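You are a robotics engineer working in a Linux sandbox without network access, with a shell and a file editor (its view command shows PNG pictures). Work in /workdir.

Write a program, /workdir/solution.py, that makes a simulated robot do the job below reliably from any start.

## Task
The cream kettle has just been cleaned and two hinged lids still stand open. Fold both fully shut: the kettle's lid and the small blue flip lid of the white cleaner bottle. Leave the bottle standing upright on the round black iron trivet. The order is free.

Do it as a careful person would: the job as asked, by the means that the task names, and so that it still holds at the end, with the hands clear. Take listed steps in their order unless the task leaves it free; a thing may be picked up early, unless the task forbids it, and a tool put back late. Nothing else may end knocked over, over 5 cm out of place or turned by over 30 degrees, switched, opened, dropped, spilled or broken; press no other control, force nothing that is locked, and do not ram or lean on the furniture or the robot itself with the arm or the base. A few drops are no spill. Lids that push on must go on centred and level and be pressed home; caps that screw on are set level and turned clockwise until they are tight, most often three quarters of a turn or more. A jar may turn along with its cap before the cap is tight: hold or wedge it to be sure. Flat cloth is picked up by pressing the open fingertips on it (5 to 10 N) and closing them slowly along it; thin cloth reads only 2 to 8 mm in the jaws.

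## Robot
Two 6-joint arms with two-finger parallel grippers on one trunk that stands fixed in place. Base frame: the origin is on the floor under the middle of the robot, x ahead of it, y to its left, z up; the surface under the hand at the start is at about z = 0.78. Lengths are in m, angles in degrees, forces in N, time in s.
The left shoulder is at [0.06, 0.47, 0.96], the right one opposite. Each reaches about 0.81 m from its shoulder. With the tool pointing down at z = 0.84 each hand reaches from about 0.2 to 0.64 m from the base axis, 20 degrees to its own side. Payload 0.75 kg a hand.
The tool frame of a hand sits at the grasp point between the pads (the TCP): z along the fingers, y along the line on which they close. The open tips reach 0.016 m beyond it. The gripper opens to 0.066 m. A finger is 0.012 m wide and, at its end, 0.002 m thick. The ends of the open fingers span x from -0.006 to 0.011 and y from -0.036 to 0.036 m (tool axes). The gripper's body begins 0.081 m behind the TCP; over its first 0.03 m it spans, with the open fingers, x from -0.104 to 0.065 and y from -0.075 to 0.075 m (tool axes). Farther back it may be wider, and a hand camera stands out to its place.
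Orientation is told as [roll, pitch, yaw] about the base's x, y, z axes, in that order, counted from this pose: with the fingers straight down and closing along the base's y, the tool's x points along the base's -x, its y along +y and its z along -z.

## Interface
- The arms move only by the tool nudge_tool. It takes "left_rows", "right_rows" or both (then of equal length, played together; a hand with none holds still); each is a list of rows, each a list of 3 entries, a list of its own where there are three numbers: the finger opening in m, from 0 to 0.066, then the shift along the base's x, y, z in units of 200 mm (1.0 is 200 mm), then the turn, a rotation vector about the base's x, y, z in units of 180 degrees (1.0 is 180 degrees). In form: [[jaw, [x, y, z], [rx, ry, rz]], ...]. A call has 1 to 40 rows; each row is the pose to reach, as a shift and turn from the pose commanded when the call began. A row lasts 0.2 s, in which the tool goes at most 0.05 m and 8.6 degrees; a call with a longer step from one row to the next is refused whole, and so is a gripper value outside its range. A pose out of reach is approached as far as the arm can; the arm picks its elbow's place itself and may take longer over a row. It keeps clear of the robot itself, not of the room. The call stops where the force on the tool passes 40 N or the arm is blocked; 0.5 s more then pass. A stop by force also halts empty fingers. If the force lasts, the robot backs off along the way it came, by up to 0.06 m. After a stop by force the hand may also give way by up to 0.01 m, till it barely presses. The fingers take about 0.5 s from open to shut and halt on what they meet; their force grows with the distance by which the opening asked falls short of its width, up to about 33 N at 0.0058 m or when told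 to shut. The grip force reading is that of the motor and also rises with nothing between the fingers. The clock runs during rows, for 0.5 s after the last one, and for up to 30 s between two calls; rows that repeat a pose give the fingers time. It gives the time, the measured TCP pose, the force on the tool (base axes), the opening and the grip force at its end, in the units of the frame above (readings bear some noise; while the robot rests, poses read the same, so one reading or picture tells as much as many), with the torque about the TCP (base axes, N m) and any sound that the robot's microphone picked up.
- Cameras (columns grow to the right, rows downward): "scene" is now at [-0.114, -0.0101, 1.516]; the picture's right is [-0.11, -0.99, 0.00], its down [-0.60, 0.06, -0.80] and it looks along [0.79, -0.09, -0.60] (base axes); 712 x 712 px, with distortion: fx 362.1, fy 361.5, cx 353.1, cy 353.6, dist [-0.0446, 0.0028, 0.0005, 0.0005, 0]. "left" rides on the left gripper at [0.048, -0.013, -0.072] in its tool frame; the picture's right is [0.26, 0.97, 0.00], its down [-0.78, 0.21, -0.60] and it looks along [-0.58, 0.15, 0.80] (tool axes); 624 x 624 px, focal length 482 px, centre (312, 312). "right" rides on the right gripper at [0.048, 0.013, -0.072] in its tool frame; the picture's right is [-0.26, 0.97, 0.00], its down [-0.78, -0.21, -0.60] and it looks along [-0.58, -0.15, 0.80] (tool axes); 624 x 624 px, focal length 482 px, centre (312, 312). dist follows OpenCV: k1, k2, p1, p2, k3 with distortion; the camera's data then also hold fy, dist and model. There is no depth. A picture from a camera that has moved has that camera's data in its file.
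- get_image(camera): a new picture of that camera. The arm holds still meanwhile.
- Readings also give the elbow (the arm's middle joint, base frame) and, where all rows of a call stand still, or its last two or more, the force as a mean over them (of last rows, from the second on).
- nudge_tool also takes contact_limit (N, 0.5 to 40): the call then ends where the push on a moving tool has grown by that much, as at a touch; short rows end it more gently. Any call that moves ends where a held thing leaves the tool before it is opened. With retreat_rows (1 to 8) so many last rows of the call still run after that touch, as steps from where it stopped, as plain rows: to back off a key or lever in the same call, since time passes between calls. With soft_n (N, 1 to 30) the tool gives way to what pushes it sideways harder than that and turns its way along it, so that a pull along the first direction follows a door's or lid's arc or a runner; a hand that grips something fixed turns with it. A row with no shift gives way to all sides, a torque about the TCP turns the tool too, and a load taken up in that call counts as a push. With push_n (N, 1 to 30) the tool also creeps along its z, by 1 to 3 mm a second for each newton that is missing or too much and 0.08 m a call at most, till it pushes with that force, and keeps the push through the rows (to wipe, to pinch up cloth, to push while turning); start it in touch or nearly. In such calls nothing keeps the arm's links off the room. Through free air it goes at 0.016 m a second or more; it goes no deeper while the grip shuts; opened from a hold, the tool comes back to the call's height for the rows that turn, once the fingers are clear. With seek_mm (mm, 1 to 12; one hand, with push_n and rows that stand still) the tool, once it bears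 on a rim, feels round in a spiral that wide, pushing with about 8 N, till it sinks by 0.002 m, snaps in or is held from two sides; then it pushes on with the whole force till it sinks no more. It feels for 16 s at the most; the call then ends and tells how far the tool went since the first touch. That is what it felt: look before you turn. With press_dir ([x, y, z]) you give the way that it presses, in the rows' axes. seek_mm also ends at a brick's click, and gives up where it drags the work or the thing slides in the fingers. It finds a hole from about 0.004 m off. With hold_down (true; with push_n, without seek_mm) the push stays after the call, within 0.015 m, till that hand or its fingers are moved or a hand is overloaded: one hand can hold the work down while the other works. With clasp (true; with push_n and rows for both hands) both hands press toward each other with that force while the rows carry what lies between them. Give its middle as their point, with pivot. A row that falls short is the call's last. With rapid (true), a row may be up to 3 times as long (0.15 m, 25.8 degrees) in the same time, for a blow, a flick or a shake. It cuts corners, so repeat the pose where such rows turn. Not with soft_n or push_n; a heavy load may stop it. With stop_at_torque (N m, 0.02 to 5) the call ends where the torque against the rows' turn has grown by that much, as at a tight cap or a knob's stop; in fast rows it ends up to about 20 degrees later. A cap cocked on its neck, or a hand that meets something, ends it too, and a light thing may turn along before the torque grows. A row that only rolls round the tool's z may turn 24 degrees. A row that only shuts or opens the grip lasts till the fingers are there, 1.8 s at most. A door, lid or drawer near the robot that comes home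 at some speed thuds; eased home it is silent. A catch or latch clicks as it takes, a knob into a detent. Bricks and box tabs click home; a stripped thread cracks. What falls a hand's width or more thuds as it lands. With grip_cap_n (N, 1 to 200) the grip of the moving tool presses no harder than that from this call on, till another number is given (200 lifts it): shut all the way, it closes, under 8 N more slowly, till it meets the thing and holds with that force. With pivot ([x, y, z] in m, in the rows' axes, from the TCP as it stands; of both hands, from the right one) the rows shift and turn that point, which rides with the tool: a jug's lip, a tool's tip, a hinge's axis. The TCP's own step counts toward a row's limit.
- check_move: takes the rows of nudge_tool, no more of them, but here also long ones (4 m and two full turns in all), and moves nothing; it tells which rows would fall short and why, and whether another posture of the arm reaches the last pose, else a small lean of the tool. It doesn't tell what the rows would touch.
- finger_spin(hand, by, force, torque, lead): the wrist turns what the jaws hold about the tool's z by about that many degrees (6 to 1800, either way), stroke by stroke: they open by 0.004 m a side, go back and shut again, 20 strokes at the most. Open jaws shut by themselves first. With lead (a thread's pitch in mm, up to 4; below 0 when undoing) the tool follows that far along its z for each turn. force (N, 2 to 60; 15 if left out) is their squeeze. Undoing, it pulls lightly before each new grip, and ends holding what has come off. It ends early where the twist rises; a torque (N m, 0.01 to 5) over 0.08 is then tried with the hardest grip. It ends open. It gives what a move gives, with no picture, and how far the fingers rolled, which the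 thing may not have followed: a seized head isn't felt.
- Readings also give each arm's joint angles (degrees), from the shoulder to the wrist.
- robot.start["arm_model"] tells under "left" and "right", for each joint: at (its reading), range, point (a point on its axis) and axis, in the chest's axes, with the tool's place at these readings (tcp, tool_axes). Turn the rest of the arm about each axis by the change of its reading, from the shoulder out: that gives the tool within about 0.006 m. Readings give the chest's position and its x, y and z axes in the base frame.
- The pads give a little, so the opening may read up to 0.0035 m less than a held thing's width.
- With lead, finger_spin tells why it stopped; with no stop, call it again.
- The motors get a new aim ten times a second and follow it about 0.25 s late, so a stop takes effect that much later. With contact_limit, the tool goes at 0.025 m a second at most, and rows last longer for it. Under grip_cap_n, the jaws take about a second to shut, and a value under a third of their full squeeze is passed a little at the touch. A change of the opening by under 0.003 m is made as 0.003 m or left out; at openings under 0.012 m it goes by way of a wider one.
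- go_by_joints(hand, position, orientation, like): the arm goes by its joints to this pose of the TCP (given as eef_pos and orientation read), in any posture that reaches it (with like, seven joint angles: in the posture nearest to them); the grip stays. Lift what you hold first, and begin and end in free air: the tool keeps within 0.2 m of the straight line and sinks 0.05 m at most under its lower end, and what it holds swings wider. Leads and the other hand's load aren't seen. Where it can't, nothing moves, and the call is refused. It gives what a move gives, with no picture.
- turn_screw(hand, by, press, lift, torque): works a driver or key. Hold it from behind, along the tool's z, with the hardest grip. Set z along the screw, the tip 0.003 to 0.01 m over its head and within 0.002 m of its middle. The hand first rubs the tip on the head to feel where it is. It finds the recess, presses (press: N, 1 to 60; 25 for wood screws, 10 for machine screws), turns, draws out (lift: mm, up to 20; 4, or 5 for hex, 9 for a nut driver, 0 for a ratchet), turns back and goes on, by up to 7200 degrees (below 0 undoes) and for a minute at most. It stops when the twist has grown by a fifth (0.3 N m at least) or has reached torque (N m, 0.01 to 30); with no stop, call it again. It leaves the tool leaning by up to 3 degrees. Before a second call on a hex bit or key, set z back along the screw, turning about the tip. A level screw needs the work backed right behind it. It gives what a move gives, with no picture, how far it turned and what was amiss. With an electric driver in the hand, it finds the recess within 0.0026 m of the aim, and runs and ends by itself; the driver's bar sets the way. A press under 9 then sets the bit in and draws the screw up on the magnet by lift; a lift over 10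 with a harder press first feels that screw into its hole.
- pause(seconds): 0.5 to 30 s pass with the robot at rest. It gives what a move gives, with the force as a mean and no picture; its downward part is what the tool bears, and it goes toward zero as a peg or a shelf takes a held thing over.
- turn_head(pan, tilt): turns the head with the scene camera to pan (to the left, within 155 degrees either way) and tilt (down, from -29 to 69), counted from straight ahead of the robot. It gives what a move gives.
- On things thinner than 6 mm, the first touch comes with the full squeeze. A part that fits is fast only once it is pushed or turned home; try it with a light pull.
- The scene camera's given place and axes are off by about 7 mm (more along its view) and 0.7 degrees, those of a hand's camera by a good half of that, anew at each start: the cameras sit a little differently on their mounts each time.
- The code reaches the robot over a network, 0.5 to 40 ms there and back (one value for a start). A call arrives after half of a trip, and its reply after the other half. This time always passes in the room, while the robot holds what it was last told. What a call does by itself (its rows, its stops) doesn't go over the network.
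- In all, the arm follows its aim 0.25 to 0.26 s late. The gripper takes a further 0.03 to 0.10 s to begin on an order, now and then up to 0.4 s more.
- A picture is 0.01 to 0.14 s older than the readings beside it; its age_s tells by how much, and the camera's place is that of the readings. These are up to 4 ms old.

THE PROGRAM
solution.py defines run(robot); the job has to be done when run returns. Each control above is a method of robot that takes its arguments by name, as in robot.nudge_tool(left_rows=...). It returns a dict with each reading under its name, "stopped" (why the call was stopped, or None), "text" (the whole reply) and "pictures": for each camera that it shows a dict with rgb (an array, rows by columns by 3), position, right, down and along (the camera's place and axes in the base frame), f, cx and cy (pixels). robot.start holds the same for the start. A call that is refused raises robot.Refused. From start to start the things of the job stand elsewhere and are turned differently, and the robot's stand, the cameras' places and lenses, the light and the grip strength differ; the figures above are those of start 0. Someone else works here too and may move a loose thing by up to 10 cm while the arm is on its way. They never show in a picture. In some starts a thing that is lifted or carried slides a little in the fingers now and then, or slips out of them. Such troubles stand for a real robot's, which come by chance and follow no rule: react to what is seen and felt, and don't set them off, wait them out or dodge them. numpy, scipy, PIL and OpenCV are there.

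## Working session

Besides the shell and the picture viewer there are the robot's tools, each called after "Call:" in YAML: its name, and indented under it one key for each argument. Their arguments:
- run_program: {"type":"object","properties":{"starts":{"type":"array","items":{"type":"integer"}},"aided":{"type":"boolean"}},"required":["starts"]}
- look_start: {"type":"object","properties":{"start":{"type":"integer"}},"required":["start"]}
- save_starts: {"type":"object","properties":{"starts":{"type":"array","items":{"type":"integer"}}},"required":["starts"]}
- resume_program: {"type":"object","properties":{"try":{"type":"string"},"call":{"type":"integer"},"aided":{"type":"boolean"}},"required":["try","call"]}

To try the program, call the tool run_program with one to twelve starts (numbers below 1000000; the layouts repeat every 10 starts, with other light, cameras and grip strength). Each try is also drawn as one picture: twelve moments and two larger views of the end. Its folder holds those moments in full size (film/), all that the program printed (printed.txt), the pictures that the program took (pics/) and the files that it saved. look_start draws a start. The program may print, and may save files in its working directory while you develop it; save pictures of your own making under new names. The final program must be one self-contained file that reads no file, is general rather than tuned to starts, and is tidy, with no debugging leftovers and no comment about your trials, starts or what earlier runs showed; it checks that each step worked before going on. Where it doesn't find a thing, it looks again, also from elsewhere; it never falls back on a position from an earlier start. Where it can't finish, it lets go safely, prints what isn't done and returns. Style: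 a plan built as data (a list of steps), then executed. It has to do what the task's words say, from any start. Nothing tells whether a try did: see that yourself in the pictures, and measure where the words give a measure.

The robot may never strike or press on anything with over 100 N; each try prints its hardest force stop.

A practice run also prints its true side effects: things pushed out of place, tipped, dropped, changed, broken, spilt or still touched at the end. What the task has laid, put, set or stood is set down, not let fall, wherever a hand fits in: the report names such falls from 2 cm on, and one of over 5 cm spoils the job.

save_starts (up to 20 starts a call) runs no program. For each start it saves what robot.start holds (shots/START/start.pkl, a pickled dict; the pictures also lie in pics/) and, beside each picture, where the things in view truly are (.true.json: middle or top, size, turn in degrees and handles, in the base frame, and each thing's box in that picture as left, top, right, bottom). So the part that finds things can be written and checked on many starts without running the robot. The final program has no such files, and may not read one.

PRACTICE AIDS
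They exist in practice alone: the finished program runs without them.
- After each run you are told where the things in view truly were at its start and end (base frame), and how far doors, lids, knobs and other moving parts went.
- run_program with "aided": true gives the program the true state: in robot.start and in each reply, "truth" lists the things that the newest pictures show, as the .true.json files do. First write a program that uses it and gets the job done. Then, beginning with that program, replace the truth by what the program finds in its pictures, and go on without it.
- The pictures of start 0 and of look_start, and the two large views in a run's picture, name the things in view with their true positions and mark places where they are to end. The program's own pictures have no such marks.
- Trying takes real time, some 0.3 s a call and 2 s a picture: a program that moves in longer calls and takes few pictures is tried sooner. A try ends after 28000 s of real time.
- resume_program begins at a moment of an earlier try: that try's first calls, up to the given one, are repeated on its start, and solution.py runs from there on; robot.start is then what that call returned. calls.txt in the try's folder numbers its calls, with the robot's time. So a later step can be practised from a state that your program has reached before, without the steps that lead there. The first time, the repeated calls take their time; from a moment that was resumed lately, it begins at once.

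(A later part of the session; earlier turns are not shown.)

```bash
cd /workdir; wc -l src/*; cat src/a_base.py src/b_sight.py src/c_find.py
```

```text
  211 src/a_base.py
  209 src/b_sight.py
  238 src/c_find.py
  165 src/d_rig.py
  434 src/e_job.py
 1257 total
import math
from collections import Counter
from collections.abc import Callable
from contextlib import suppress
from dataclasses import dataclass
from itertools import product

import cv2
import numpy as np
from scipy.optimize import minimize
from scipy.spatial.transform import Rotation

TABLE = 0.78
OPEN = 0.066
TIP = 0.016                      # how far the fingertips reach beyond the TCP
NIB = np.array([-0.005, 0, TIP])   # the edge of the shut fingertips that pushes lids, in tool axes
UP = np.array([0.0, 0.0, 1.0])
HANDS = ("left", "right")
CAMERAS = ("scene",) + HANDS
JOINTS = [0, 1, 3, 4, 5, 6]      # the six of the seven listed joints that move
LIGHT = [0, 2, 4]                # waist, elbow and wrist, which have far less friction than the shoulder
TOOL_DOWN = np.diag([-1.0, 1.0, -1.0])


class Trouble(Exception):
    """A step did not go as planned."""


# --------------------------------------------------------------------------
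# Geometry
# --------------------------------------------------------------------------

def norm(v):
    return float(np.linalg.norm(v))


def unit(v):
    return np.asarray(v, float) / norm(v)


def rot(v):
    return cv2.Rodrigues(np.asarray(v, float))[0]


def rotvec(matrix):
    return Rotation.from_matrix(matrix).as_rotvec()


def rot_z(angle):
    return rot([0.0, 0.0, angle])


def heading(angle):
    return np.array([math.cos(angle), math.sin(angle), 0.0])


def wrap(angle):
    return (angle + math.pi) % (2 * math.pi) - math.pi


def orthonormal(matrix):
    u, _, vt = np.linalg.svd(matrix)
    return u @ vt


def aim(azimuth, lean, roll):
    """Tool axes that lean from straight down toward an azimuth, rolled about the fingers."""
    return rot_z(azimuth) @ rot([0, -math.radians(lean), 0]) @ TOOL_DOWN @ rot_z(math.radians(roll))


def ring(radius, z):
    a = np.linspace(0, 2 * math.pi, 24, endpoint=False)
    return np.c_[radius * np.cos(a), radius * np.sin(a), np.full(len(a), z)]


class Arm:
    """One arm's chain of joints, with the offsets between their readings and their true angles."""

    def __init__(self, hand, start):
        model = start["arm_model"][hand]
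        chest, axes = np.array(start["chest position"]), orthonormal(np.array(start["chest axes"]).T)
        self.hand = hand
        self.side = 1 if hand == "left" else -1
        self.at = np.radians(model["at"])[JOINTS]
        self.low, self.high = np.radians(model["range"])[JOINTS].T
        self.points = np.array(model["point"])[JOINTS] @ axes.T + chest
        self.axes = np.array([axes @ unit(model["axis"][j]) for j in JOINTS])
        self.tcp = axes @ np.array(model["tcp"]) + chest
        self.tool = axes @ orthonormal(np.array(model["tool_axes"]).T)
        self.shoulder = self.points[1]
        self.length = norm(self.points[2] - self.points[1]) + norm(self.points[4] - self.points[2])
        self.hand_length = norm(self.tcp - self.points[4])
        self.offset = np.zeros(6)

    def chain(self, q):
        """TCP, tool axes, and each joint's point and axis at the joint angles q."""
        turn, shift, points, axes = np.eye(3), np.zeros(3), [], []
        for point, axis, angle in zip(self.points, self.axes, q - self.at):
            points.append(turn @ point + shift)
            axes.append(turn @ axis)
            turn = turn @ rot(axis * angle)
            shift = points[-1] - turn @ point
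        return turn @ self.tcp + shift, turn @ self.tool, np.array(points), np.array(axes)

    def true_pose(self, q):
        return self.chain(q + self.offset)[:2]

    def fingers(self, q, opening):
        """Points that span each finger."""
        tcp, tool = self.true_pose(q)
        points = np.array([[x, y, TIP + 0.001 - back] for back in np.linspace(0, 0.09, 10)
                           for x in (-0.006 - 0.25 * back, min(0.006 + 0.45 * back, 0.035))
                           for y in (opening / 2 - 0.0015, opening / 2 + 0.004 + 0.45 * back)])
        return [tcp + points * [1, side, 1] @ tool.T for side in (1, -1)]

    def links(self, q):
        """Points that span the gripper's body, the forearm and the upper arm."""
        tcp, tool, joints, _ = self.chain(q + self.offset)
        cube = np.array([[x, y, z] for x in (-1, 1) for y in (-1, 1) for z in (-1, 1)])
        body = tcp + (cube * [0.095, 0.09, 0.06] + [-0.015, 0, -0.12]) @ tool.T
        return [body] + [np.vstack([0.04 * cube + a, 0.04 * cube + b])
                         for a, b in ((tcp - 0.15 * tool[:, 2], joints[4]), joints[[4, 2]], joints[[2, 1]])]

    def lead(self, q, way):
        """How far the command must lie beyond joints that move the given ways (-1, 0, 1): sag and friction."""
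        points = self.chain(q)[2]
        lever = norm((points[4] - points[1])[:2])
        return np.radians(np.array([0, -2.85 * lever, -0.25, 0, -0.15, 0])
                          + np.array([0.15, 0.35 + 1.55 * lever, 0.38, 0.1, 0.3, 0.15]) * way)

    def azimuth(self, point):
        return math.atan2(point[1] - self.shoulder[1], point[0] - self.shoulder[0])

    def solve(self, position, axes, seed):
        """Joint readings near seed that truly give this pose, or None."""
        if norm(position - self.hand_length * axes[:, 2] - self.shoulder) > self.length:
            return None
        q = seed.copy()
        for _ in range(40):
            tcp, tool, points, joints = self.chain(q + self.offset)
            error = np.r_[position - tcp, 0.2 * cv2.Rodrigues(axes @ tool.T)[0].ravel()]
            if norm(error) < 1e-4:
                return q
            jac = np.vstack([np.cross(joints, tcp - points).T, 0.2 * joints.T])
            step = np.linalg.solve(jac.T @ jac + 1e-5 * np.eye(6), jac.T @ error)
            q = np.clip(q + step * min(1.0, 0.5 / norm(step)), self.low + 0.02, self.high - 0.02)
        return None

    def bend(self, q, point, target, steps=20):
        """Joint readings that bring a point of the tool toward a target by waist, elbow and wrist alone."""
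        q = q.copy()
        for _ in range(steps):
            tcp, tool, points, joints = self.chain(q + self.offset)
            at = tcp + tool @ point
            jac = np.cross(joints, at - points)[LIGHT].T
            q[LIGHT] += np.linalg.solve(jac.T @ jac + 0.002 * np.eye(3), jac.T @ (target - at))
            if norm(target - at) < 1e-4:
                break
        return np.clip(q, self.low + 0.02, self.high - 0.02)

    def trace(self, q, poses, step):
        """Postures from q on along straight lines through poses, or None where that is out of reach."""
        at, facing = self.true_pose(q)
        postures = []
        for position, axes in poses:
            turn = rotvec(axes @ facing.T)
            count = max(1, math.ceil(max(norm(position - at) / step, norm(turn) / math.radians(5))))
            for share in np.arange(1, count + 1) / count:
                q = self.solve(at + (position - at) * share, rot(turn * share) @ facing, q)
                if q is None:
                    return None
                postures.append(q)
            at, facing = position, axes
        return postures

    def route(self, poses):
        """Postures along straight lines from the first of some poses on, or None."""
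        q = self.posture(*poses[0])
        postures = q is not None and self.trace(q, poses[1:], 0.03)
        return [q] + postures if postures else None

    def stroke(self, q, targets, step):
        """Postures from q on that take the shut fingertips through targets with the shoulder at rest, or None."""
        postures = []
        for target in targets:
            at = self.nib(q)
            for point in np.linspace(at, target, math.ceil(norm(target - at) / step + 1e-6) + 1)[1:]:
                q = self.bend(q, NIB, point)
                postures.append(q)
            if norm(self.nib(q) - target) > 0.001:
                return None
        return postures

    def nib(self, q):
        tcp, tool = self.true_pose(q)
        return tcp + tool @ NIB

    def at_ease(self, q, wrist=12):
        """Whether a posture keeps away from a straight elbow, a straight wrist and the end of the roll."""
        return q[2] > math.radians(25) and q[4] > math.radians(wrist) and abs(q[5]) < math.radians(168)

    def posture(self, position, axes):
        """Joint readings for a pose with the elbow up and the wrist bent down, or None."""
        azimuth = self.azimuth(position - self.hand_length * axes[:, 2])
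        seed = np.array([-self.side * azimuth, -0.1, 1.5, 0.0, 1.2, 0.0])
        for roll in (0.0, 2.0, -2.0):
            seed[5] = roll
            q = self.solve(position, axes, seed)
            if q is not None and q[4] > 0:
                return q
        return None


# --------------------------------------------------------------------------
# Cameras, and their calibration on the grain of the table
# --------------------------------------------------------------------------

BEHIND = -5000.0


class View:
    """A picture with the best known pose of its camera."""

    def __init__(self, camera, picture, q=None):
        self.camera, self.q = camera, q
        self.rgb = np.ascontiguousarray(picture["rgb"])
        self.given = (np.array(picture["position"], float),
                      orthonormal(np.array([picture["right"], picture["down"], picture["along"]], float).T))
        self.position, self.axes = self.given
        self.f = picture["f"]
        self.matrix = np.array([[self.f, 0, picture["cx"] - 0.5],
                                [0, picture.get("fy", self.f), picture["cy"] - 0.5], [0, 0, 1.0]])
        self.dist = np.array(picture.get("dist", np.zeros(5)), float)
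        self.slack = np.zeros(6)     # what the arm's model leaves unexplained for this picture
        self.links = 0               # grain matches with other pictures

    def project(self, points):
        """Pixels of points in the base frame; far outside the picture for those behind the camera."""
        local = (np.asarray(points, float) - self.position) @ self.axes
        depth = np.maximum(local[..., 2], 1e-6)
        x, y = np.clip(local[..., 0] / depth, -2, 2), np.clip(local[..., 1] / depth, -2, 2)
        k1, k2, p1, p2, k3 = self.dist
        r = x * x + y * y
        gain = 1 + r * (k1 + r * (k2 + r * k3))
        x, y = x * gain + 2 * p1 * x * y + p2 * (r + 2 * x * x), y * gain + p1 * (r + 2 * y * y) + 2 * p2 * x * y
        pixels = np.stack([x, y], -1) * np.diag(self.matrix)[:2] + self.matrix[:2, 2]
        pixels[local[..., 2] < 0.01] = BEHIND
        return pixels

    def outline(self, points):
        """Outline in the picture of the convex body that points span, or None where it is behind the camera."""
        pixels = self.project(points)
        pixels = pixels[pixels[:, 0] != BEHIND]
        return cv2.convexHull(pixels.astype(np.float32))[:, 0] if len(pixels) > 2 else None

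    def local_rays(self, pixels):
        xy = cv2.undistortPoints(np.asarray(pixels, float).reshape(-1, 1, 2), self.matrix, self.dist)
        return np.c_[xy.reshape(-1, 2), np.ones(len(xy))]

    def hit(self, pixels, z):
        """Where the rays through pixels meet the level plane at height z."""
        rays = self.local_rays(pixels) @ self.axes.T
        return self.position + rays * ((z - self.position[2]) / np.minimum(rays[:, 2], -1e-6))[:, None]

    def inside(self, pixels, margin=2):
        height, width = self.rgb.shape[:2]
        return ((pixels[..., 0] > margin) & (pixels[..., 0] < width - 1 - margin)
                & (pixels[..., 1] > margin) & (pixels[..., 1] < height - 1 - margin))


def sample(image, pixels):
    """Bilinear values of an image at an array of pixels."""
    flat = np.asarray(pixels, np.float32).reshape(-1, 2)
    padded = np.zeros((-(-len(flat) // 1024) * 1024, 2), np.float32)
    padded[:len(flat)] = flat
    values = cv2.remap(image, padded.reshape(-1, 1024, 2), None, cv2.INTER_LINEAR, borderMode=cv2.BORDER_REPLICATE)
    return values.reshape((-1,) + image.shape[2:])[:len(flat)].reshape(pixels.shape[:-1] + image.shape[2:])


def blur(image, sigma):
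    return cv2.GaussianBlur(image, (0, 0), sigma)


def level_grid(x_range, y_range, z, step):
    x, y = np.meshgrid(np.arange(*x_range, step), np.arange(*y_range, step), indexing="ij")
    return np.stack([x, y, np.full(x.shape, z)], -1)


class Calibration:
    """Finds the cameras' true poses and the arms' joint offsets from the table top that all pictures share."""

    STEP = 0.0015
    FIRST = {"left": 0, "right": 12, "scene": 24}
    ARM_PRIOR = np.r_[np.radians([1.5, 1.5, 1.5, 3, 2, 2]), [0.004] * 3, np.radians([0.5] * 3)]
    PRIOR = np.r_[ARM_PRIOR, ARM_PRIOR, 0.005, 0.005, 0.008, np.radians([0.6] * 3)]
    SLACK = np.r_[[0.001] * 3, np.radians([0.15] * 3)]

    def __init__(self, arms):
        self.arms, self.views, self.pairs = arms, [], []
        self.errors = np.zeros(len(self.PRIOR))
        self.grid = level_grid((0.1, 0.9), (-0.7, 0.7), TABLE, self.STEP)
        self.sift = cv2.SIFT_create(2500, contrastThreshold=0.02, edgeThreshold=15, enable_precise_upscale=True)

    def add(self, view):
        self.place(view)
        self.describe(view)
        shared = [np.count_nonzero(view.cover & other.cover) for other in self.views]
        partners = set(np.argsort(shared)[-4:]) | set(range(min(1, len(shared))))
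        self.views.append(view)
        for index in partners:
            rays = self.match(self.views[index], view)
            if rays is not None:
                self.pairs.append((index, len(self.views) - 1) + rays)
                view.links += len(rays[0])
                self.views[index].links += len(rays[0])
        if view.links:
            self.adjust()

    def place(self, view):
        """Sets a view's pose from the errors found so far; returns its derivative by them."""
        first = self.FIRST[view.camera]
        position, axes = view.given
        jac = np.zeros((6, len(self.errors)))
        frame = axes
        if view.camera != "scene":
            arm = self.arms[view.camera]
            read_tcp, read_tool = arm.chain(view.q)[:2]
            tcp, frame, points, joints = arm.chain(view.q + arm.offset)
            turn = frame @ read_tool.T
            position, axes = tcp + turn @ (position - read_tcp), turn @ axes
            jac[:, first:first + 6] = np.vstack([np.cross(joints, position - points).T, joints.T])
            first += 6
        mount = self.errors[first:first + 6]
        jac[:3, first:first + 3] = jac[3:, first + 3:first + 6] = frame
        view.position = position + frame @ mount[:3] + view.slack[:3]
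        view.axes = rot(frame @ mount[3:] + view.slack[3:]) @ axes
        return jac

    def describe(self, view):
        """Features of the picture as laid flat on the table."""
        pixels = view.project(self.grid)
        seen = view.inside(pixels)
        weight = seen.astype(np.float32)
< truncated lines 350-364 >
...ots))

    @staticmethod
    def match(a, b):
        """Rays of two views through the same spots of the table, or None."""
        if min(len(a.spots), len(b.spots)) < 30:
            return None
        likeness = a.words @ b.words.T
        for axis in (0, 1):
            apart = a.spots[:, axis, None].astype(np.float32) - b.spots[:, axis].astype(np.float32)
            likeness[np.abs(apart) > 0.12] = 0
        i, j = np.arange(len(likeness)), likeness.argmax(1)
        best, mutual = likeness[i, j], likeness.argmax(0)[j] == i
        likeness[i, j] = 0
        good = mutual & (best > 0.7) & (1 - best < 0.8 * (1 - likeness.max(1)))
        i, j = i[good], j[good]
        if len(i) < 30:
            return None
        warp, fits = cv2.findHomography(a.spots[i, :2] * 1000, b.spots[j, :2] * 1000, cv2.RANSAC, 2.0, maxIters=3000)
        if warp is None or fits.sum() < 30:
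            return None
        keep = np.flatnonzero(fits)
        keep = np.random.default_rng(0).permutation(keep)[:150]
        if a.spots[i[keep], :2].std(0).min() < 0.015:
            return None
        return a.rays[i[keep]], b.rays[j[keep]]

    @staticmethod
    def landing(view, rays):
        """Where rays meet the table, and the derivative of that by the camera's shift and turn."""
        rays = rays @ view.axes.T
        arms = rays * ((TABLE - view.position[2]) / rays[:, 2])[:, None]
        shift = np.zeros((len(rays), 2, 3))
        shift[:, 0, 0] = shift[:, 1, 1] = 1
        shift[:, :, 2] = -rays[:, :2] / rays[:, 2:]
        return (view.position + arms)[:, :2], np.concatenate([shift, np.cross(arms[:, None], shift)], 2)

    def adjust(self):
        """Robust Gauss-Newton over the shared errors and each picture's own slack."""
        shared, count = len(self.errors), len(self.views)
        prior = np.r_[self.PRIOR, np.tile(self.SLACK, count)] ** -2
        for scale in (0.02, 0.005, 0.002, 0.001, 0.0007, 0.0007):
            chain = np.hstack([np.vstack([self.place(view) for view in self.views]), np.eye(6 * count)])
            hessian, gradient = np.zeros((6 * count, 6 * count)), np.zeros(6 * count)
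            for a, b, rays_a, rays_b in self.pairs:
                (at_a, jac_a), (at_b, jac_b) = self.landing(self.views[a], rays_a), self.landing(self.views[b], rays_b)
                gap = at_a - at_b
                jac = np.concatenate([jac_a, -jac_b], 2)
                for column, index in ((2, a), (8, b)):   # gaps count relative to the cameras' heights
                    jac[:, :, column] -= 0.5 * gap / (self.views[index].position[2] - TABLE)
                weight = np.repeat(1 / (1 + (gap ** 2).sum(1) / scale ** 2), 2) / 0.001 ** 2
                jac, cells = jac.reshape(-1, 12), np.r_[6 * a:6 * a + 6, 6 * b:6 * b + 6]
                hessian[np.ix_(cells, cells)] += jac.T @ (jac * weight[:, None])
                gradient[cells] += jac.T @ (gap.ravel() * weight)
            state = np.concatenate([self.errors] + [view.slack for view in self.views])
            state -= np.linalg.solve(chain.T @ hessian @ chain + np.diag(prior), chain.T @ gradient + prior * state)
            self.errors = state[:shared]
            for view, slack in zip(self.views, state[shared:].reshape(-1, 6)):
                view.slack = slack
            for hand, arm in self.arms.items():
                arm.offset = self.errors[self.FIRST[hand]:self.FIRST[hand] + 6]
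        for view in self.views:
            self.place(view)


# --------------------------------------------------------------------------
# The things, found by fitting their outlines to the pictures
# --------------------------------------------------------------------------

# What a part of a thing looks like. An edge is expected wherever the SHADE changes.
BLUE, PALE, DARK, SHADE = np.eye(4)
BACKGROUND = 0.5 * SHADE
WORKPLACE = (0.20, 0.68), (-0.55, 0.55)


def halved(image):
    height, width = image.shape[0] // 2, image.shape[1] // 2
    return image[:2 * height, :2 * width].reshape(height, 2, width, 2, -1).mean((1, 3))


def edges(image):
    """Which way an image's edges run, as cosine and sine of twice their angle, fading where they are faint."""
    dx, dy = (cv2.Sobel(blur(image, 0.6), cv2.CV_32F, *order, scale=1 / 8) for order in ((1, 0), (0, 1)))
    xx, yy, xy = ((a * b).mean(2) for a, b in ((dx, dx), (dy, dy), (dx, dy)))
    return np.dstack([xx - yy, 2 * xy]) / (xx + yy + 0.01)[..., None]


def uncovered(view, bodies):
    """Mask of the pixels that none of some convex bodies covers."""
    free = np.ones(view.rgb.shape[:2], np.uint8)
    for points in bodies:
        outline = view.outline(points)
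        if outline is not None:
            cv2.fillConvexPoly(free, np.int32(outline), 0)
    return free


def strike_out(thing, views):
    """Takes a thing that was found out of the views' maps, so that it does not count against what it hides."""
    for view in views:
        free = cv2.erode(uncovered(view, [points for _, points in thing.parts()]), np.ones((7, 7), np.uint8))[..., None]
        for maps in view.maps:
            maps[:] = maps * free
            free = halved(free)


def evidence(view, hidden, table_colours):
    """Gives a view maps, fine to coarse: blue, pale and dark beside the table, not hidden, and the edges."""
    free = uncovered(view, hidden)
    log = np.log(blur(view.rgb.astype(np.float32), 0.7) + 6)
    pixels = view.project(level_grid((0.28, 0.62), (-0.45, 0.45), TABLE, 0.01))
    pixels = pixels[view.inside(pixels) & (sample(free, pixels) > 0)]
    if len(pixels) > 300:
        table_colours.append(np.median(sample(log, pixels), axis=0))
    log -= np.median(table_colours or log.reshape(-1, 3), axis=0)
    light = log.mean(2)
    blue = np.tanh((log[..., 2] - log[..., 0] - 0.55) / 0.2)
    dark = np.tanh((-light - 0.45) / 0.5)
    pale = np.maximum(np.tanh((light - 0.1) / 0.35), 0.5 * blue)
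    maps = np.dstack([blue, pale, dark, np.ones_like(blue)]) * free[..., None]
    view.maps = []
    for _ in range(5):
        view.maps.append(np.int8(100 * np.dstack([maps, edges(log) * maps[..., 3:]])))
        maps, log = halved(maps), halved(log)


def turns(count):
    return [rot_z(2 * math.pi * k / count) for k in range(count)]


def drum(radius, bottom, top):
    return np.vstack([ring(radius, bottom), ring(radius, top)])


def oval(half_thick, half_wide, z):
    circle = ring(1.0, 0.0)
    return np.sign(circle) * np.abs(circle) ** 0.7 * [half_thick, half_wide, 0] + [0, 0, z]


def rod(start, end, radius):
    ball = radius * np.vstack([np.eye(3), -np.eye(3)])
    return np.vstack([ball + start, ball + end])


@dataclass
class Thing:
    """A thing's pose. Each kind gives its convex PARTS, a landmark (MARK, with its LOOK), the DETAIL at which it is
    viewed, the width of the BAND that an edge counts for, and the share of its edges that makes a fit SURE."""
    foot: np.ndarray
    axes: np.ndarray
    lid: float = 0.0

    def at(self, points):
        return self.foot + np.asarray(points) @ self.axes.T

    def mark(self):
        return self.at(self.MARK)

    def on_lid(self, angle, points):
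        """Points of the lid, counted from its hinge, when the lid stands open by angle."""
        return self.at(self.HINGE + np.asarray(points) @ rot([0, -math.radians(angle), 0]).T)

    def parts(self):
        parts = [(look, self.at(points)) for look, points in self.PARTS]
        return parts + [(self.LOOK, self.on_lid(self.lid, self.LID))] if self.LIDS[-1] else parts

    def tilt(self):
        return math.degrees(math.acos(min(self.axes[2, 2], 1.0)))

    def moved(self, x=0.0, y=0.0, z=0.0, roll=0.0, pitch=0.0, yaw=0.0, lid=0.0):
        """The thing shifted, and turned about its landmark."""
        axes = rot([roll, pitch, 0]) @ rot_z(yaw) @ self.axes
        return type(self)(self.mark() + [x, y, z] - axes @ self.MARK, axes, min(max(self.lid + lid, 0.0), 150.0))


class Kettle(Thing):
    """Its x runs from the handle to the spout."""
    NAME, LOOK, DETAIL, BAND, SURE = "kettle", DARK, 0.003, 0.1, 0.38
    SPINS, LIDS, FREE = 24, (0, 40, 82), dict(x=0.008, y=0.008, yaw=0.15)
    MARK, HINGE = np.array([0.0, 0.0, 0.196]), np.array([-0.062, 0.0, 0.199])
    LID = np.minimum(drum(0.06, 0.0, 0.008) + [0.062, 0, 0], 0.1)
    HANDLE = [[-0.068, 0, 0.18], [-0.115, 0, 0.175], [-0.128, 0, 0.15], [-0.125, 0, 0.06], [-0.085, 0, 0.045]]
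    PARTS = [(DARK, drum(0.078, 0.0, 0.016)), (PALE + SHADE, np.vstack([ring(0.078, 0.02), ring(0.06, 0.196)])),
             (DARK, np.vstack([ring(0.057, 0.197), [[0.085, 0, 0.197]]]))]
    PARTS += [(DARK, rod(start, end, 0.011)) for start, end in zip(HANDLE, HANDLE[1:])]

    def posts(self):
        """Upright cylinders (x, y, top, radius) that enclose the thing."""
        posts = [[*self.at([0, 0, 0.228]), 0.08], [*self.at([-0.11, 0, 0.19]), 0.03]]
        return posts + [[*self.on_lid(self.lid, [0.12, y, 0]), 0.035] for y in (-0.03, 0.03)]


class Trivet(Thing):
    NAME, LOOK, DETAIL, BAND, SURE = "trivet", DARK, 0.0025, 0.5, 0.2
    SPINS, LIDS, FREE = 1, (0,), dict(x=0.008, y=0.008)
    RADIUS, MARK = 0.09, np.array([0.0, 0.0, 0.018])
    PARTS = [(DARK + 0.2 * SHADE, drum(RADIUS, 0.008, 0.018)), (DARK, ring(0.081, 0.018))]

    def posts(self):
        return [[*self.mark(), self.RADIUS]]


class Bottle(Thing):
    """Its x runs from the lid's hinge to the lid's tab, through the body's thin side."""
    NAME, LOOK, DETAIL, BAND, SURE = "bottle", BLUE, 0.001, 0.025, 0.36
    SPINS, LIDS, FREE = 16, (0, 40, 80, 120), dict(x=0.004, y=0.004, yaw=0.2, lid=15)
    LOOSE = dict(FREE, z=0.004, roll=0.05, pitch=0.05)
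    MARK, HINGE = np.array([0.0, 0.0, 0.2]), np.array([-0.02, 0.0, 0.207])
    LID = drum(0.02, -0.002, 0.008) + [0.02, 0, 0]
    BODY = np.vstack([oval(0.02, 0.036, 0.0), oval(0.023, 0.04, 0.015), oval(0.023, 0.04, 0.15), ring(0.016, 0.19)])
    PARTS = [(0.15 * PALE + 0.8 * SHADE, BODY), (BLUE, drum(0.02, 0.19, 0.205))]

    def posts(self):
        posts = [[*self.at([0, 0, z])[:2], self.at([0, 0, z])[2] + 0.025, 0.042] for z in (0.03, 0.09, 0.15)]
        return posts + [[*self.mark() + 0.016 * UP, 0.022], [*self.on_lid(self.lid, [0.025, 0, 0]) + 0.015 * UP, 0.022]]


def overlap(view, parts, mark, detail):
    """How much of the parts' blue, pale and dark areas and of their edges a view bears out, and how much it shows."""
    scale = view.f / max(norm(mark - view.position), 0.04)
    level = int(np.clip(round(math.log2(scale * detail)), 0, len(view.maps) - 1))
    maps, shrink = view.maps[level], 2 ** level
    parts = sorted(parts, key=lambda part: -norm(part[1].mean(0) - view.position))
    drawn = [(look, (outline + 0.5) / shrink - 0.5) for look, points in parts
             if (outline := view.outline(points)) is not None]
    corners = np.vstack([outline for _, outline in drawn] or [[-9, -9]])
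    left, top = np.maximum(np.floor(corners.min(0)) - 2, 0).astype(int)
    right, bottom = np.maximum(np.ceil(corners.max(0)) + 3, 0).astype(int)
    window = maps[top:bottom, left:right]
    if not window.size:
        return np.zeros((2, 4))
    canvas = np.full(window.shape[:2] + (4,), 255 * BACKGROUND, np.uint8)
    for look, outline in drawn:
        cv2.fillConvexPoly(canvas, np.int32((outline - [left, top]) * 16), (255 * look).tolist(), cv2.LINE_AA, 4)
    dx, dy = (d.ravel() / np.float32(8) for d in cv2.spatialGradient(np.ascontiguousarray(canvas[..., 3])))
    edge = np.hypot(dx, dy) + 1e-6
    expected = np.vstack([canvas.reshape(-1, 4).T[:3], edge, (dx * dx - dy * dy) / edge, 2 * dx * dy / edge])
    sums = expected @ window.reshape(-1, 6).astype(np.float32) / (255 * 100)
    pixel = shrink / scale
    return np.array([[*sums.diagonal()[:3], sums[4, 4] + sums[5, 5]], sums[:4, 3]]) * pixel ** np.array([2, 2, 2, 1])


def score(thing, views, coarse=1, mark=None):
    """How well a pose fits. Each edge pays a toll, so that a lid is not imagined into a busy background."""
    parts, mark = thing.parts(), thing.mark() if mark is None else mark
    found, shown = sum(overlap(view, parts, mark, coarse * thing.DETAIL) for view in views)
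    return found[:3].sum() + thing.BAND * (found[3] - shown[3] * thing.SURE / coarse ** 2)


def sure(thing, views):
    """Whether the views show enough of a thing's edges, and bear them out."""
    found, shown = sum(overlap(view, thing.parts(), thing.mark(), thing.DETAIL)[:, 3] for view in views)
    return shown > 0.05 and found > thing.SURE * shown


def refine(thing, views, steps):
    """The best fit near a guess; steps names what may change, and by about how much."""
    mark = thing.mark()
    for size, coarse in ((1.0, 2), (0.4, 1)):
        def varied(x, start=thing):
            return start.moved(**{name: step * value for (name, step), value in zip(steps.items(), x)})
        best = minimize(lambda x: -score(varied(x), views, coarse, mark), np.zeros(len(steps)), method="Nelder-Mead",
                        options={"initial_simplex": size * np.eye(len(steps) + 1, len(steps), -1),
                                 "xatol": 0.04, "fatol": 1.0, "maxfev": 60 * len(steps)})
        thing = varied(best.x)
    return thing


def best_of(guesses, views, count=1, coarse=1):
    """The best guesses that lie apart from each other."""
    chosen = []
    for guess in sorted(guesses, key=lambda thing: -score(thing, views, coarse)):
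        if len(chosen) < count and all(norm(guess.foot - other.foot) > 0.03 for other in chosen):
            chosen.append(guess)
    return chosen


def follow(thing, views, steps=None):
    """A thing fitted anew near a pose, turned any way about its own axis and with its lid at any angle."""
    for coarse in (2, 1):
        guesses = [type(thing)(thing.foot, thing.axes @ turn, lid) for turn in turns(thing.SPINS) for lid in thing.LIDS]
        thing = refine(best_of([thing] + guesses, views, coarse=coarse)[0], views, steps or thing.FREE)
    return thing


def spots(kind, views, height):
    """Places at a height where the views, on balance, show the look of a thing's landmark."""
    grid = level_grid(*WORKPLACE, height, 6 * kind.DETAIL).reshape(-1, 3)
    votes = np.zeros(len(grid))
    for view in views:
        pixels = view.project(grid)
        votes += sample(view.maps[1][..., :3] @ np.float32(kind.LOOK[:3]), pixels / 2) * view.inside(pixels)
    return [grid[index] for index in np.argsort(-votes)[:400] if votes[index] > 0.2 * max(votes.max(), 1)]


def search(kind, views, stances=None, steps=None):
    """The best fits of a thing anywhere in the workplace, over stances: (height of its landmark, its axes)."""
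    guesses = [kind(spot - axes @ kind.MARK, axes) for height, options in stances or [(TABLE + kind.MARK[2], turns(1))]
               for spot in spots(kind, views, height) for axes in options]
    near = [refine(guess, views, dict(x=0.008, y=0.008)) for guess in best_of(guesses, views, 4, coarse=3)]
    return [follow(guess, views, steps) for guess in best_of(near, views, 2, coarse=2)]
```

```bash
cd /workdir; cat src/d_rig.py
```

```text
# --------------------------------------------------------------------------
# The robot, moved in true coordinates
# --------------------------------------------------------------------------

# Balls (x, y, z in tool axes, radius) that enclose the open gripper with its cameras.
HAND_BALLS = np.array([[0, 0.033, 0.005, 0.013], [0, -0.033, 0.005, 0.013], [0, 0, 0.005, 0.013],
                       [0.01, 0.04, -0.04, 0.03], [0.01, -0.04, -0.04, 0.03],
                       [0.02, 0.06, -0.1, 0.045], [0.02, -0.06, -0.1, 0.045], [0.03, 0, -0.09, 0.045],
                       [-0.085, 0, -0.115, 0.045], [0, 0, -0.16, 0.05]])
NOTICED = np.radians([0.04, 0.2, 0.08, 0.08, 0.08, 0.08])    # smaller moves of a joint are not worth its friction


class Rig:
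    def __init__(self, robot):
        self.robot = robot
        self.state = dict(robot.start)
        self.arms = {hand: Arm(hand, robot.start) for hand in HANDS}
        self.calibration = Calibration(self.arms)
        self.table_colours = {camera: [] for camera in CAMERAS}
        self.jaw = {hand: OPEN for hand in HANDS}
        self.way = {hand: np.zeros(6) for hand in HANDS}     # how each joint moved last
        self.clicks = 0

    def note(self, reply):
        self.state.update(reply)
        self.clicks += "click" in str(reply.get("heard"))
        return reply

    def joints(self, hand):
        return np.radians(self.state[hand + "_joint angles"])[JOINTS]

    def pose(self, hand):
        return self.arms[hand].true_pose(self.joints(hand))

    def opening(self, hand):
        return self.state[hand + "_opening"]

    def look(self, camera):
        picture = self.robot.get_image(camera=camera)["pictures"][camera]
        view = View(camera, picture, self.joints(camera) if camera in HANDS else None)
        self.calibration.add(view)
        hidden = []
        for hand, arm in self.arms.items():
            hidden += arm.fingers(self.joints(hand), self.opening(hand))
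            if hand != camera:
                hidden += arm.links(self.joints(hand))
        evidence(view, hidden, self.table_colours[camera])
        return view

    def play(self, hand, postures, jaw=None, rest=1):
        """Takes a hand through joint postures that lie one row apart, leading each joint by its friction."""
        if not postures:
            raise Trouble("the %s hand cannot reach along its path" % hand)
        arm, q = self.arms[hand], self.joints(hand)
        if jaw is not None:
            self.jaw[hand] = jaw
        poses = [arm.chain(q + arm.lead(q, self.way[hand]))[:2]]
        way = np.where(np.abs(np.array(postures) - q).max(0) > NOTICED, self.way[hand], 0)
        for posture in postures:
            moved = np.abs(posture - q) > NOTICED
            way, q = np.where(moved, np.sign(posture - q), way), np.where(moved, posture, q)
            (at, facing), (position, axes) = poses[-1], arm.chain(posture + arm.lead(posture, way))[:2]
            turn = rotvec(axes @ facing.T)
            count = max(1, math.ceil(max(norm(position - at) / 0.047, norm(turn) / math.radians(8.3))))
            poses += [(at + (position - at) * k / count, rot(turn * k / count) @ facing) for k in range(1, count + 1)]
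        poses += poses[-1:] * rest
        self.way[hand] = way
        for first in range(0, len(poses) - 1, 40):
            at, facing = poses[first]
            self.send(hand, [(position - at, rotvec(axes @ facing.T)) for position, axes in poses[first + 1:first + 41]])

    def send(self, hand, moves, **options):
        rows = [[self.jaw[hand], (shift / 0.2).tolist(), (turn / math.pi).tolist()] for shift, turn in moves]
        try:
            stopped = self.note(self.robot.nudge_tool(**{hand + "_rows": rows}, **options))["stopped"]
        except self.robot.Refused as refusal:
            stopped = refusal
        if stopped:
            self.way[hand] = np.zeros(6)
            raise Trouble("the %s hand was stopped: %s" % (hand, stopped))

    def glide(self, hand, poses, step):
        self.play(hand, self.arms[hand].trace(self.joints(hand), poses, step))

    def reach(self, hand, position, axes, step):
        """Glides to a pose, and on while a load keeps the hand short of it."""
        for _ in range(3):
            self.glide(hand, [(position, axes)], step)
            if norm(self.pose(hand)[0] - position) < 0.006:
                return

    def press(self, hand, depth):
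        """Lowers the command by a little; returns how far the hand followed."""
        before = self.pose(hand)[0][2]
        self.send(hand, [(-depth * UP, np.zeros(3))] * 2)
        return before - self.pose(hand)[0][2]

    def stroke(self, hand, targets, step):
        self.play(hand, self.arms[hand].stroke(self.joints(hand), targets, step))

    def settle(self, hand, target, point=np.zeros(3), within=0.002):
        """Makes up for what the soft joints have left between a point of the tool and its target."""
        for _ in range(3):
            tcp, tool = self.pose(hand)
            if norm(tcp + tool @ point - target) > within:
                self.play(hand, [self.arms[hand].bend(self.joints(hand), point, target, 2)])

    def holds(self, hand):
        return self.jaw[hand] == 0 and self.opening(hand) > 0.015

    def grip(self, hand, jaw, **options):
        """Moves the fingers and waits until they have come to rest."""
        self.jaw[hand] = jaw
        for _ in range(5):
            before = self.opening(hand)
            self.send(hand, [(np.zeros(3), np.zeros(3))] * 4, **options)
            if abs(self.opening(hand) - before) < 0.0005 or abs(self.opening(hand) - jaw) < 0.002:
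                return

    def room(self, hand, q, posts):
        """Least gap between the hand with its forearm and upright cylinders (x, y, top, radius)."""
        arm = self.arms[hand]
        tcp, tool, points, _ = arm.chain(q + arm.offset)
        forearm = np.linspace(points[4], points[2], 5)
        centres = np.vstack([tcp + HAND_BALLS[:, :3] @ tool.T, forearm])
        return gap(centres, np.r_[HAND_BALLS[:, 3], [0.05] * len(forearm)], posts)

    def swing(self, hand, goal):
        arm, q = self.arms[hand], self.joints(hand)
        fine = [arm.chain(posture)[:2] for posture in np.linspace(q, goal, 21)]
        count = 20 * max(max(norm(b[0] - a[0]) / 0.035, norm(rotvec(b[1] @ a[1].T)) / math.radians(7.5))
                         for a, b in zip(fine, fine[1:]))
        self.play(hand, list(np.linspace(q, goal, math.ceil(count) + 2)[1:]), jaw=OPEN, rest=2)

    def travel(self, hand, goal, posts):
        """Swings an empty hand to a posture, with the shoulder raised as far as it takes to pass over the posts."""
        start = self.joints(hand)
        if np.abs(goal - start).max() < math.radians(2):
            return
        needed = min(0.025, self.room(hand, start, posts), self.room(hand, goal, posts)) - 0.005
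        for raised in np.radians([0, 8, 16, 24, 32, 45]):
            lift = np.array([0, -raised, 0, 0, 0, 0])
            stops = [start, start + lift, goal + lift, goal] if raised else [start, goal]
            if all(self.room(hand, q, posts) > needed for a, b in zip(stops, stops[1:]) for q in np.linspace(a, b, 25)):
                for stop in stops[1:]:
                    self.swing(hand, stop)
                return
        raise Trouble("the %s hand finds no clear way" % hand)

    def withdraw(self, hand, distance):
        """Backs a hand off along its fingers."""
        arm, q = self.arms[hand], self.joints(hand)
        tcp, tool = self.pose(hand)
        back = -distance * tool[:, 2]
        self.play(hand, arm.trace(q, [(tcp + back, tool)], 0.012) or arm.stroke(q, [arm.nib(q) + back], 0.012))


def gap(centres, radii, posts):
    """Least gap between balls and upright cylinders (x, y, top, radius)."""
    posts = np.array(posts)
    aside = np.linalg.norm(centres[:, None, :2] - posts[:, :2], axis=2) - posts[:, 3]
    above = centres[:, 2:] - posts[:, 2]
    return (np.hypot(np.maximum(aside, 0), np.maximum(above, 0)) - np.reshape(radii, (-1, 1))).min()
```

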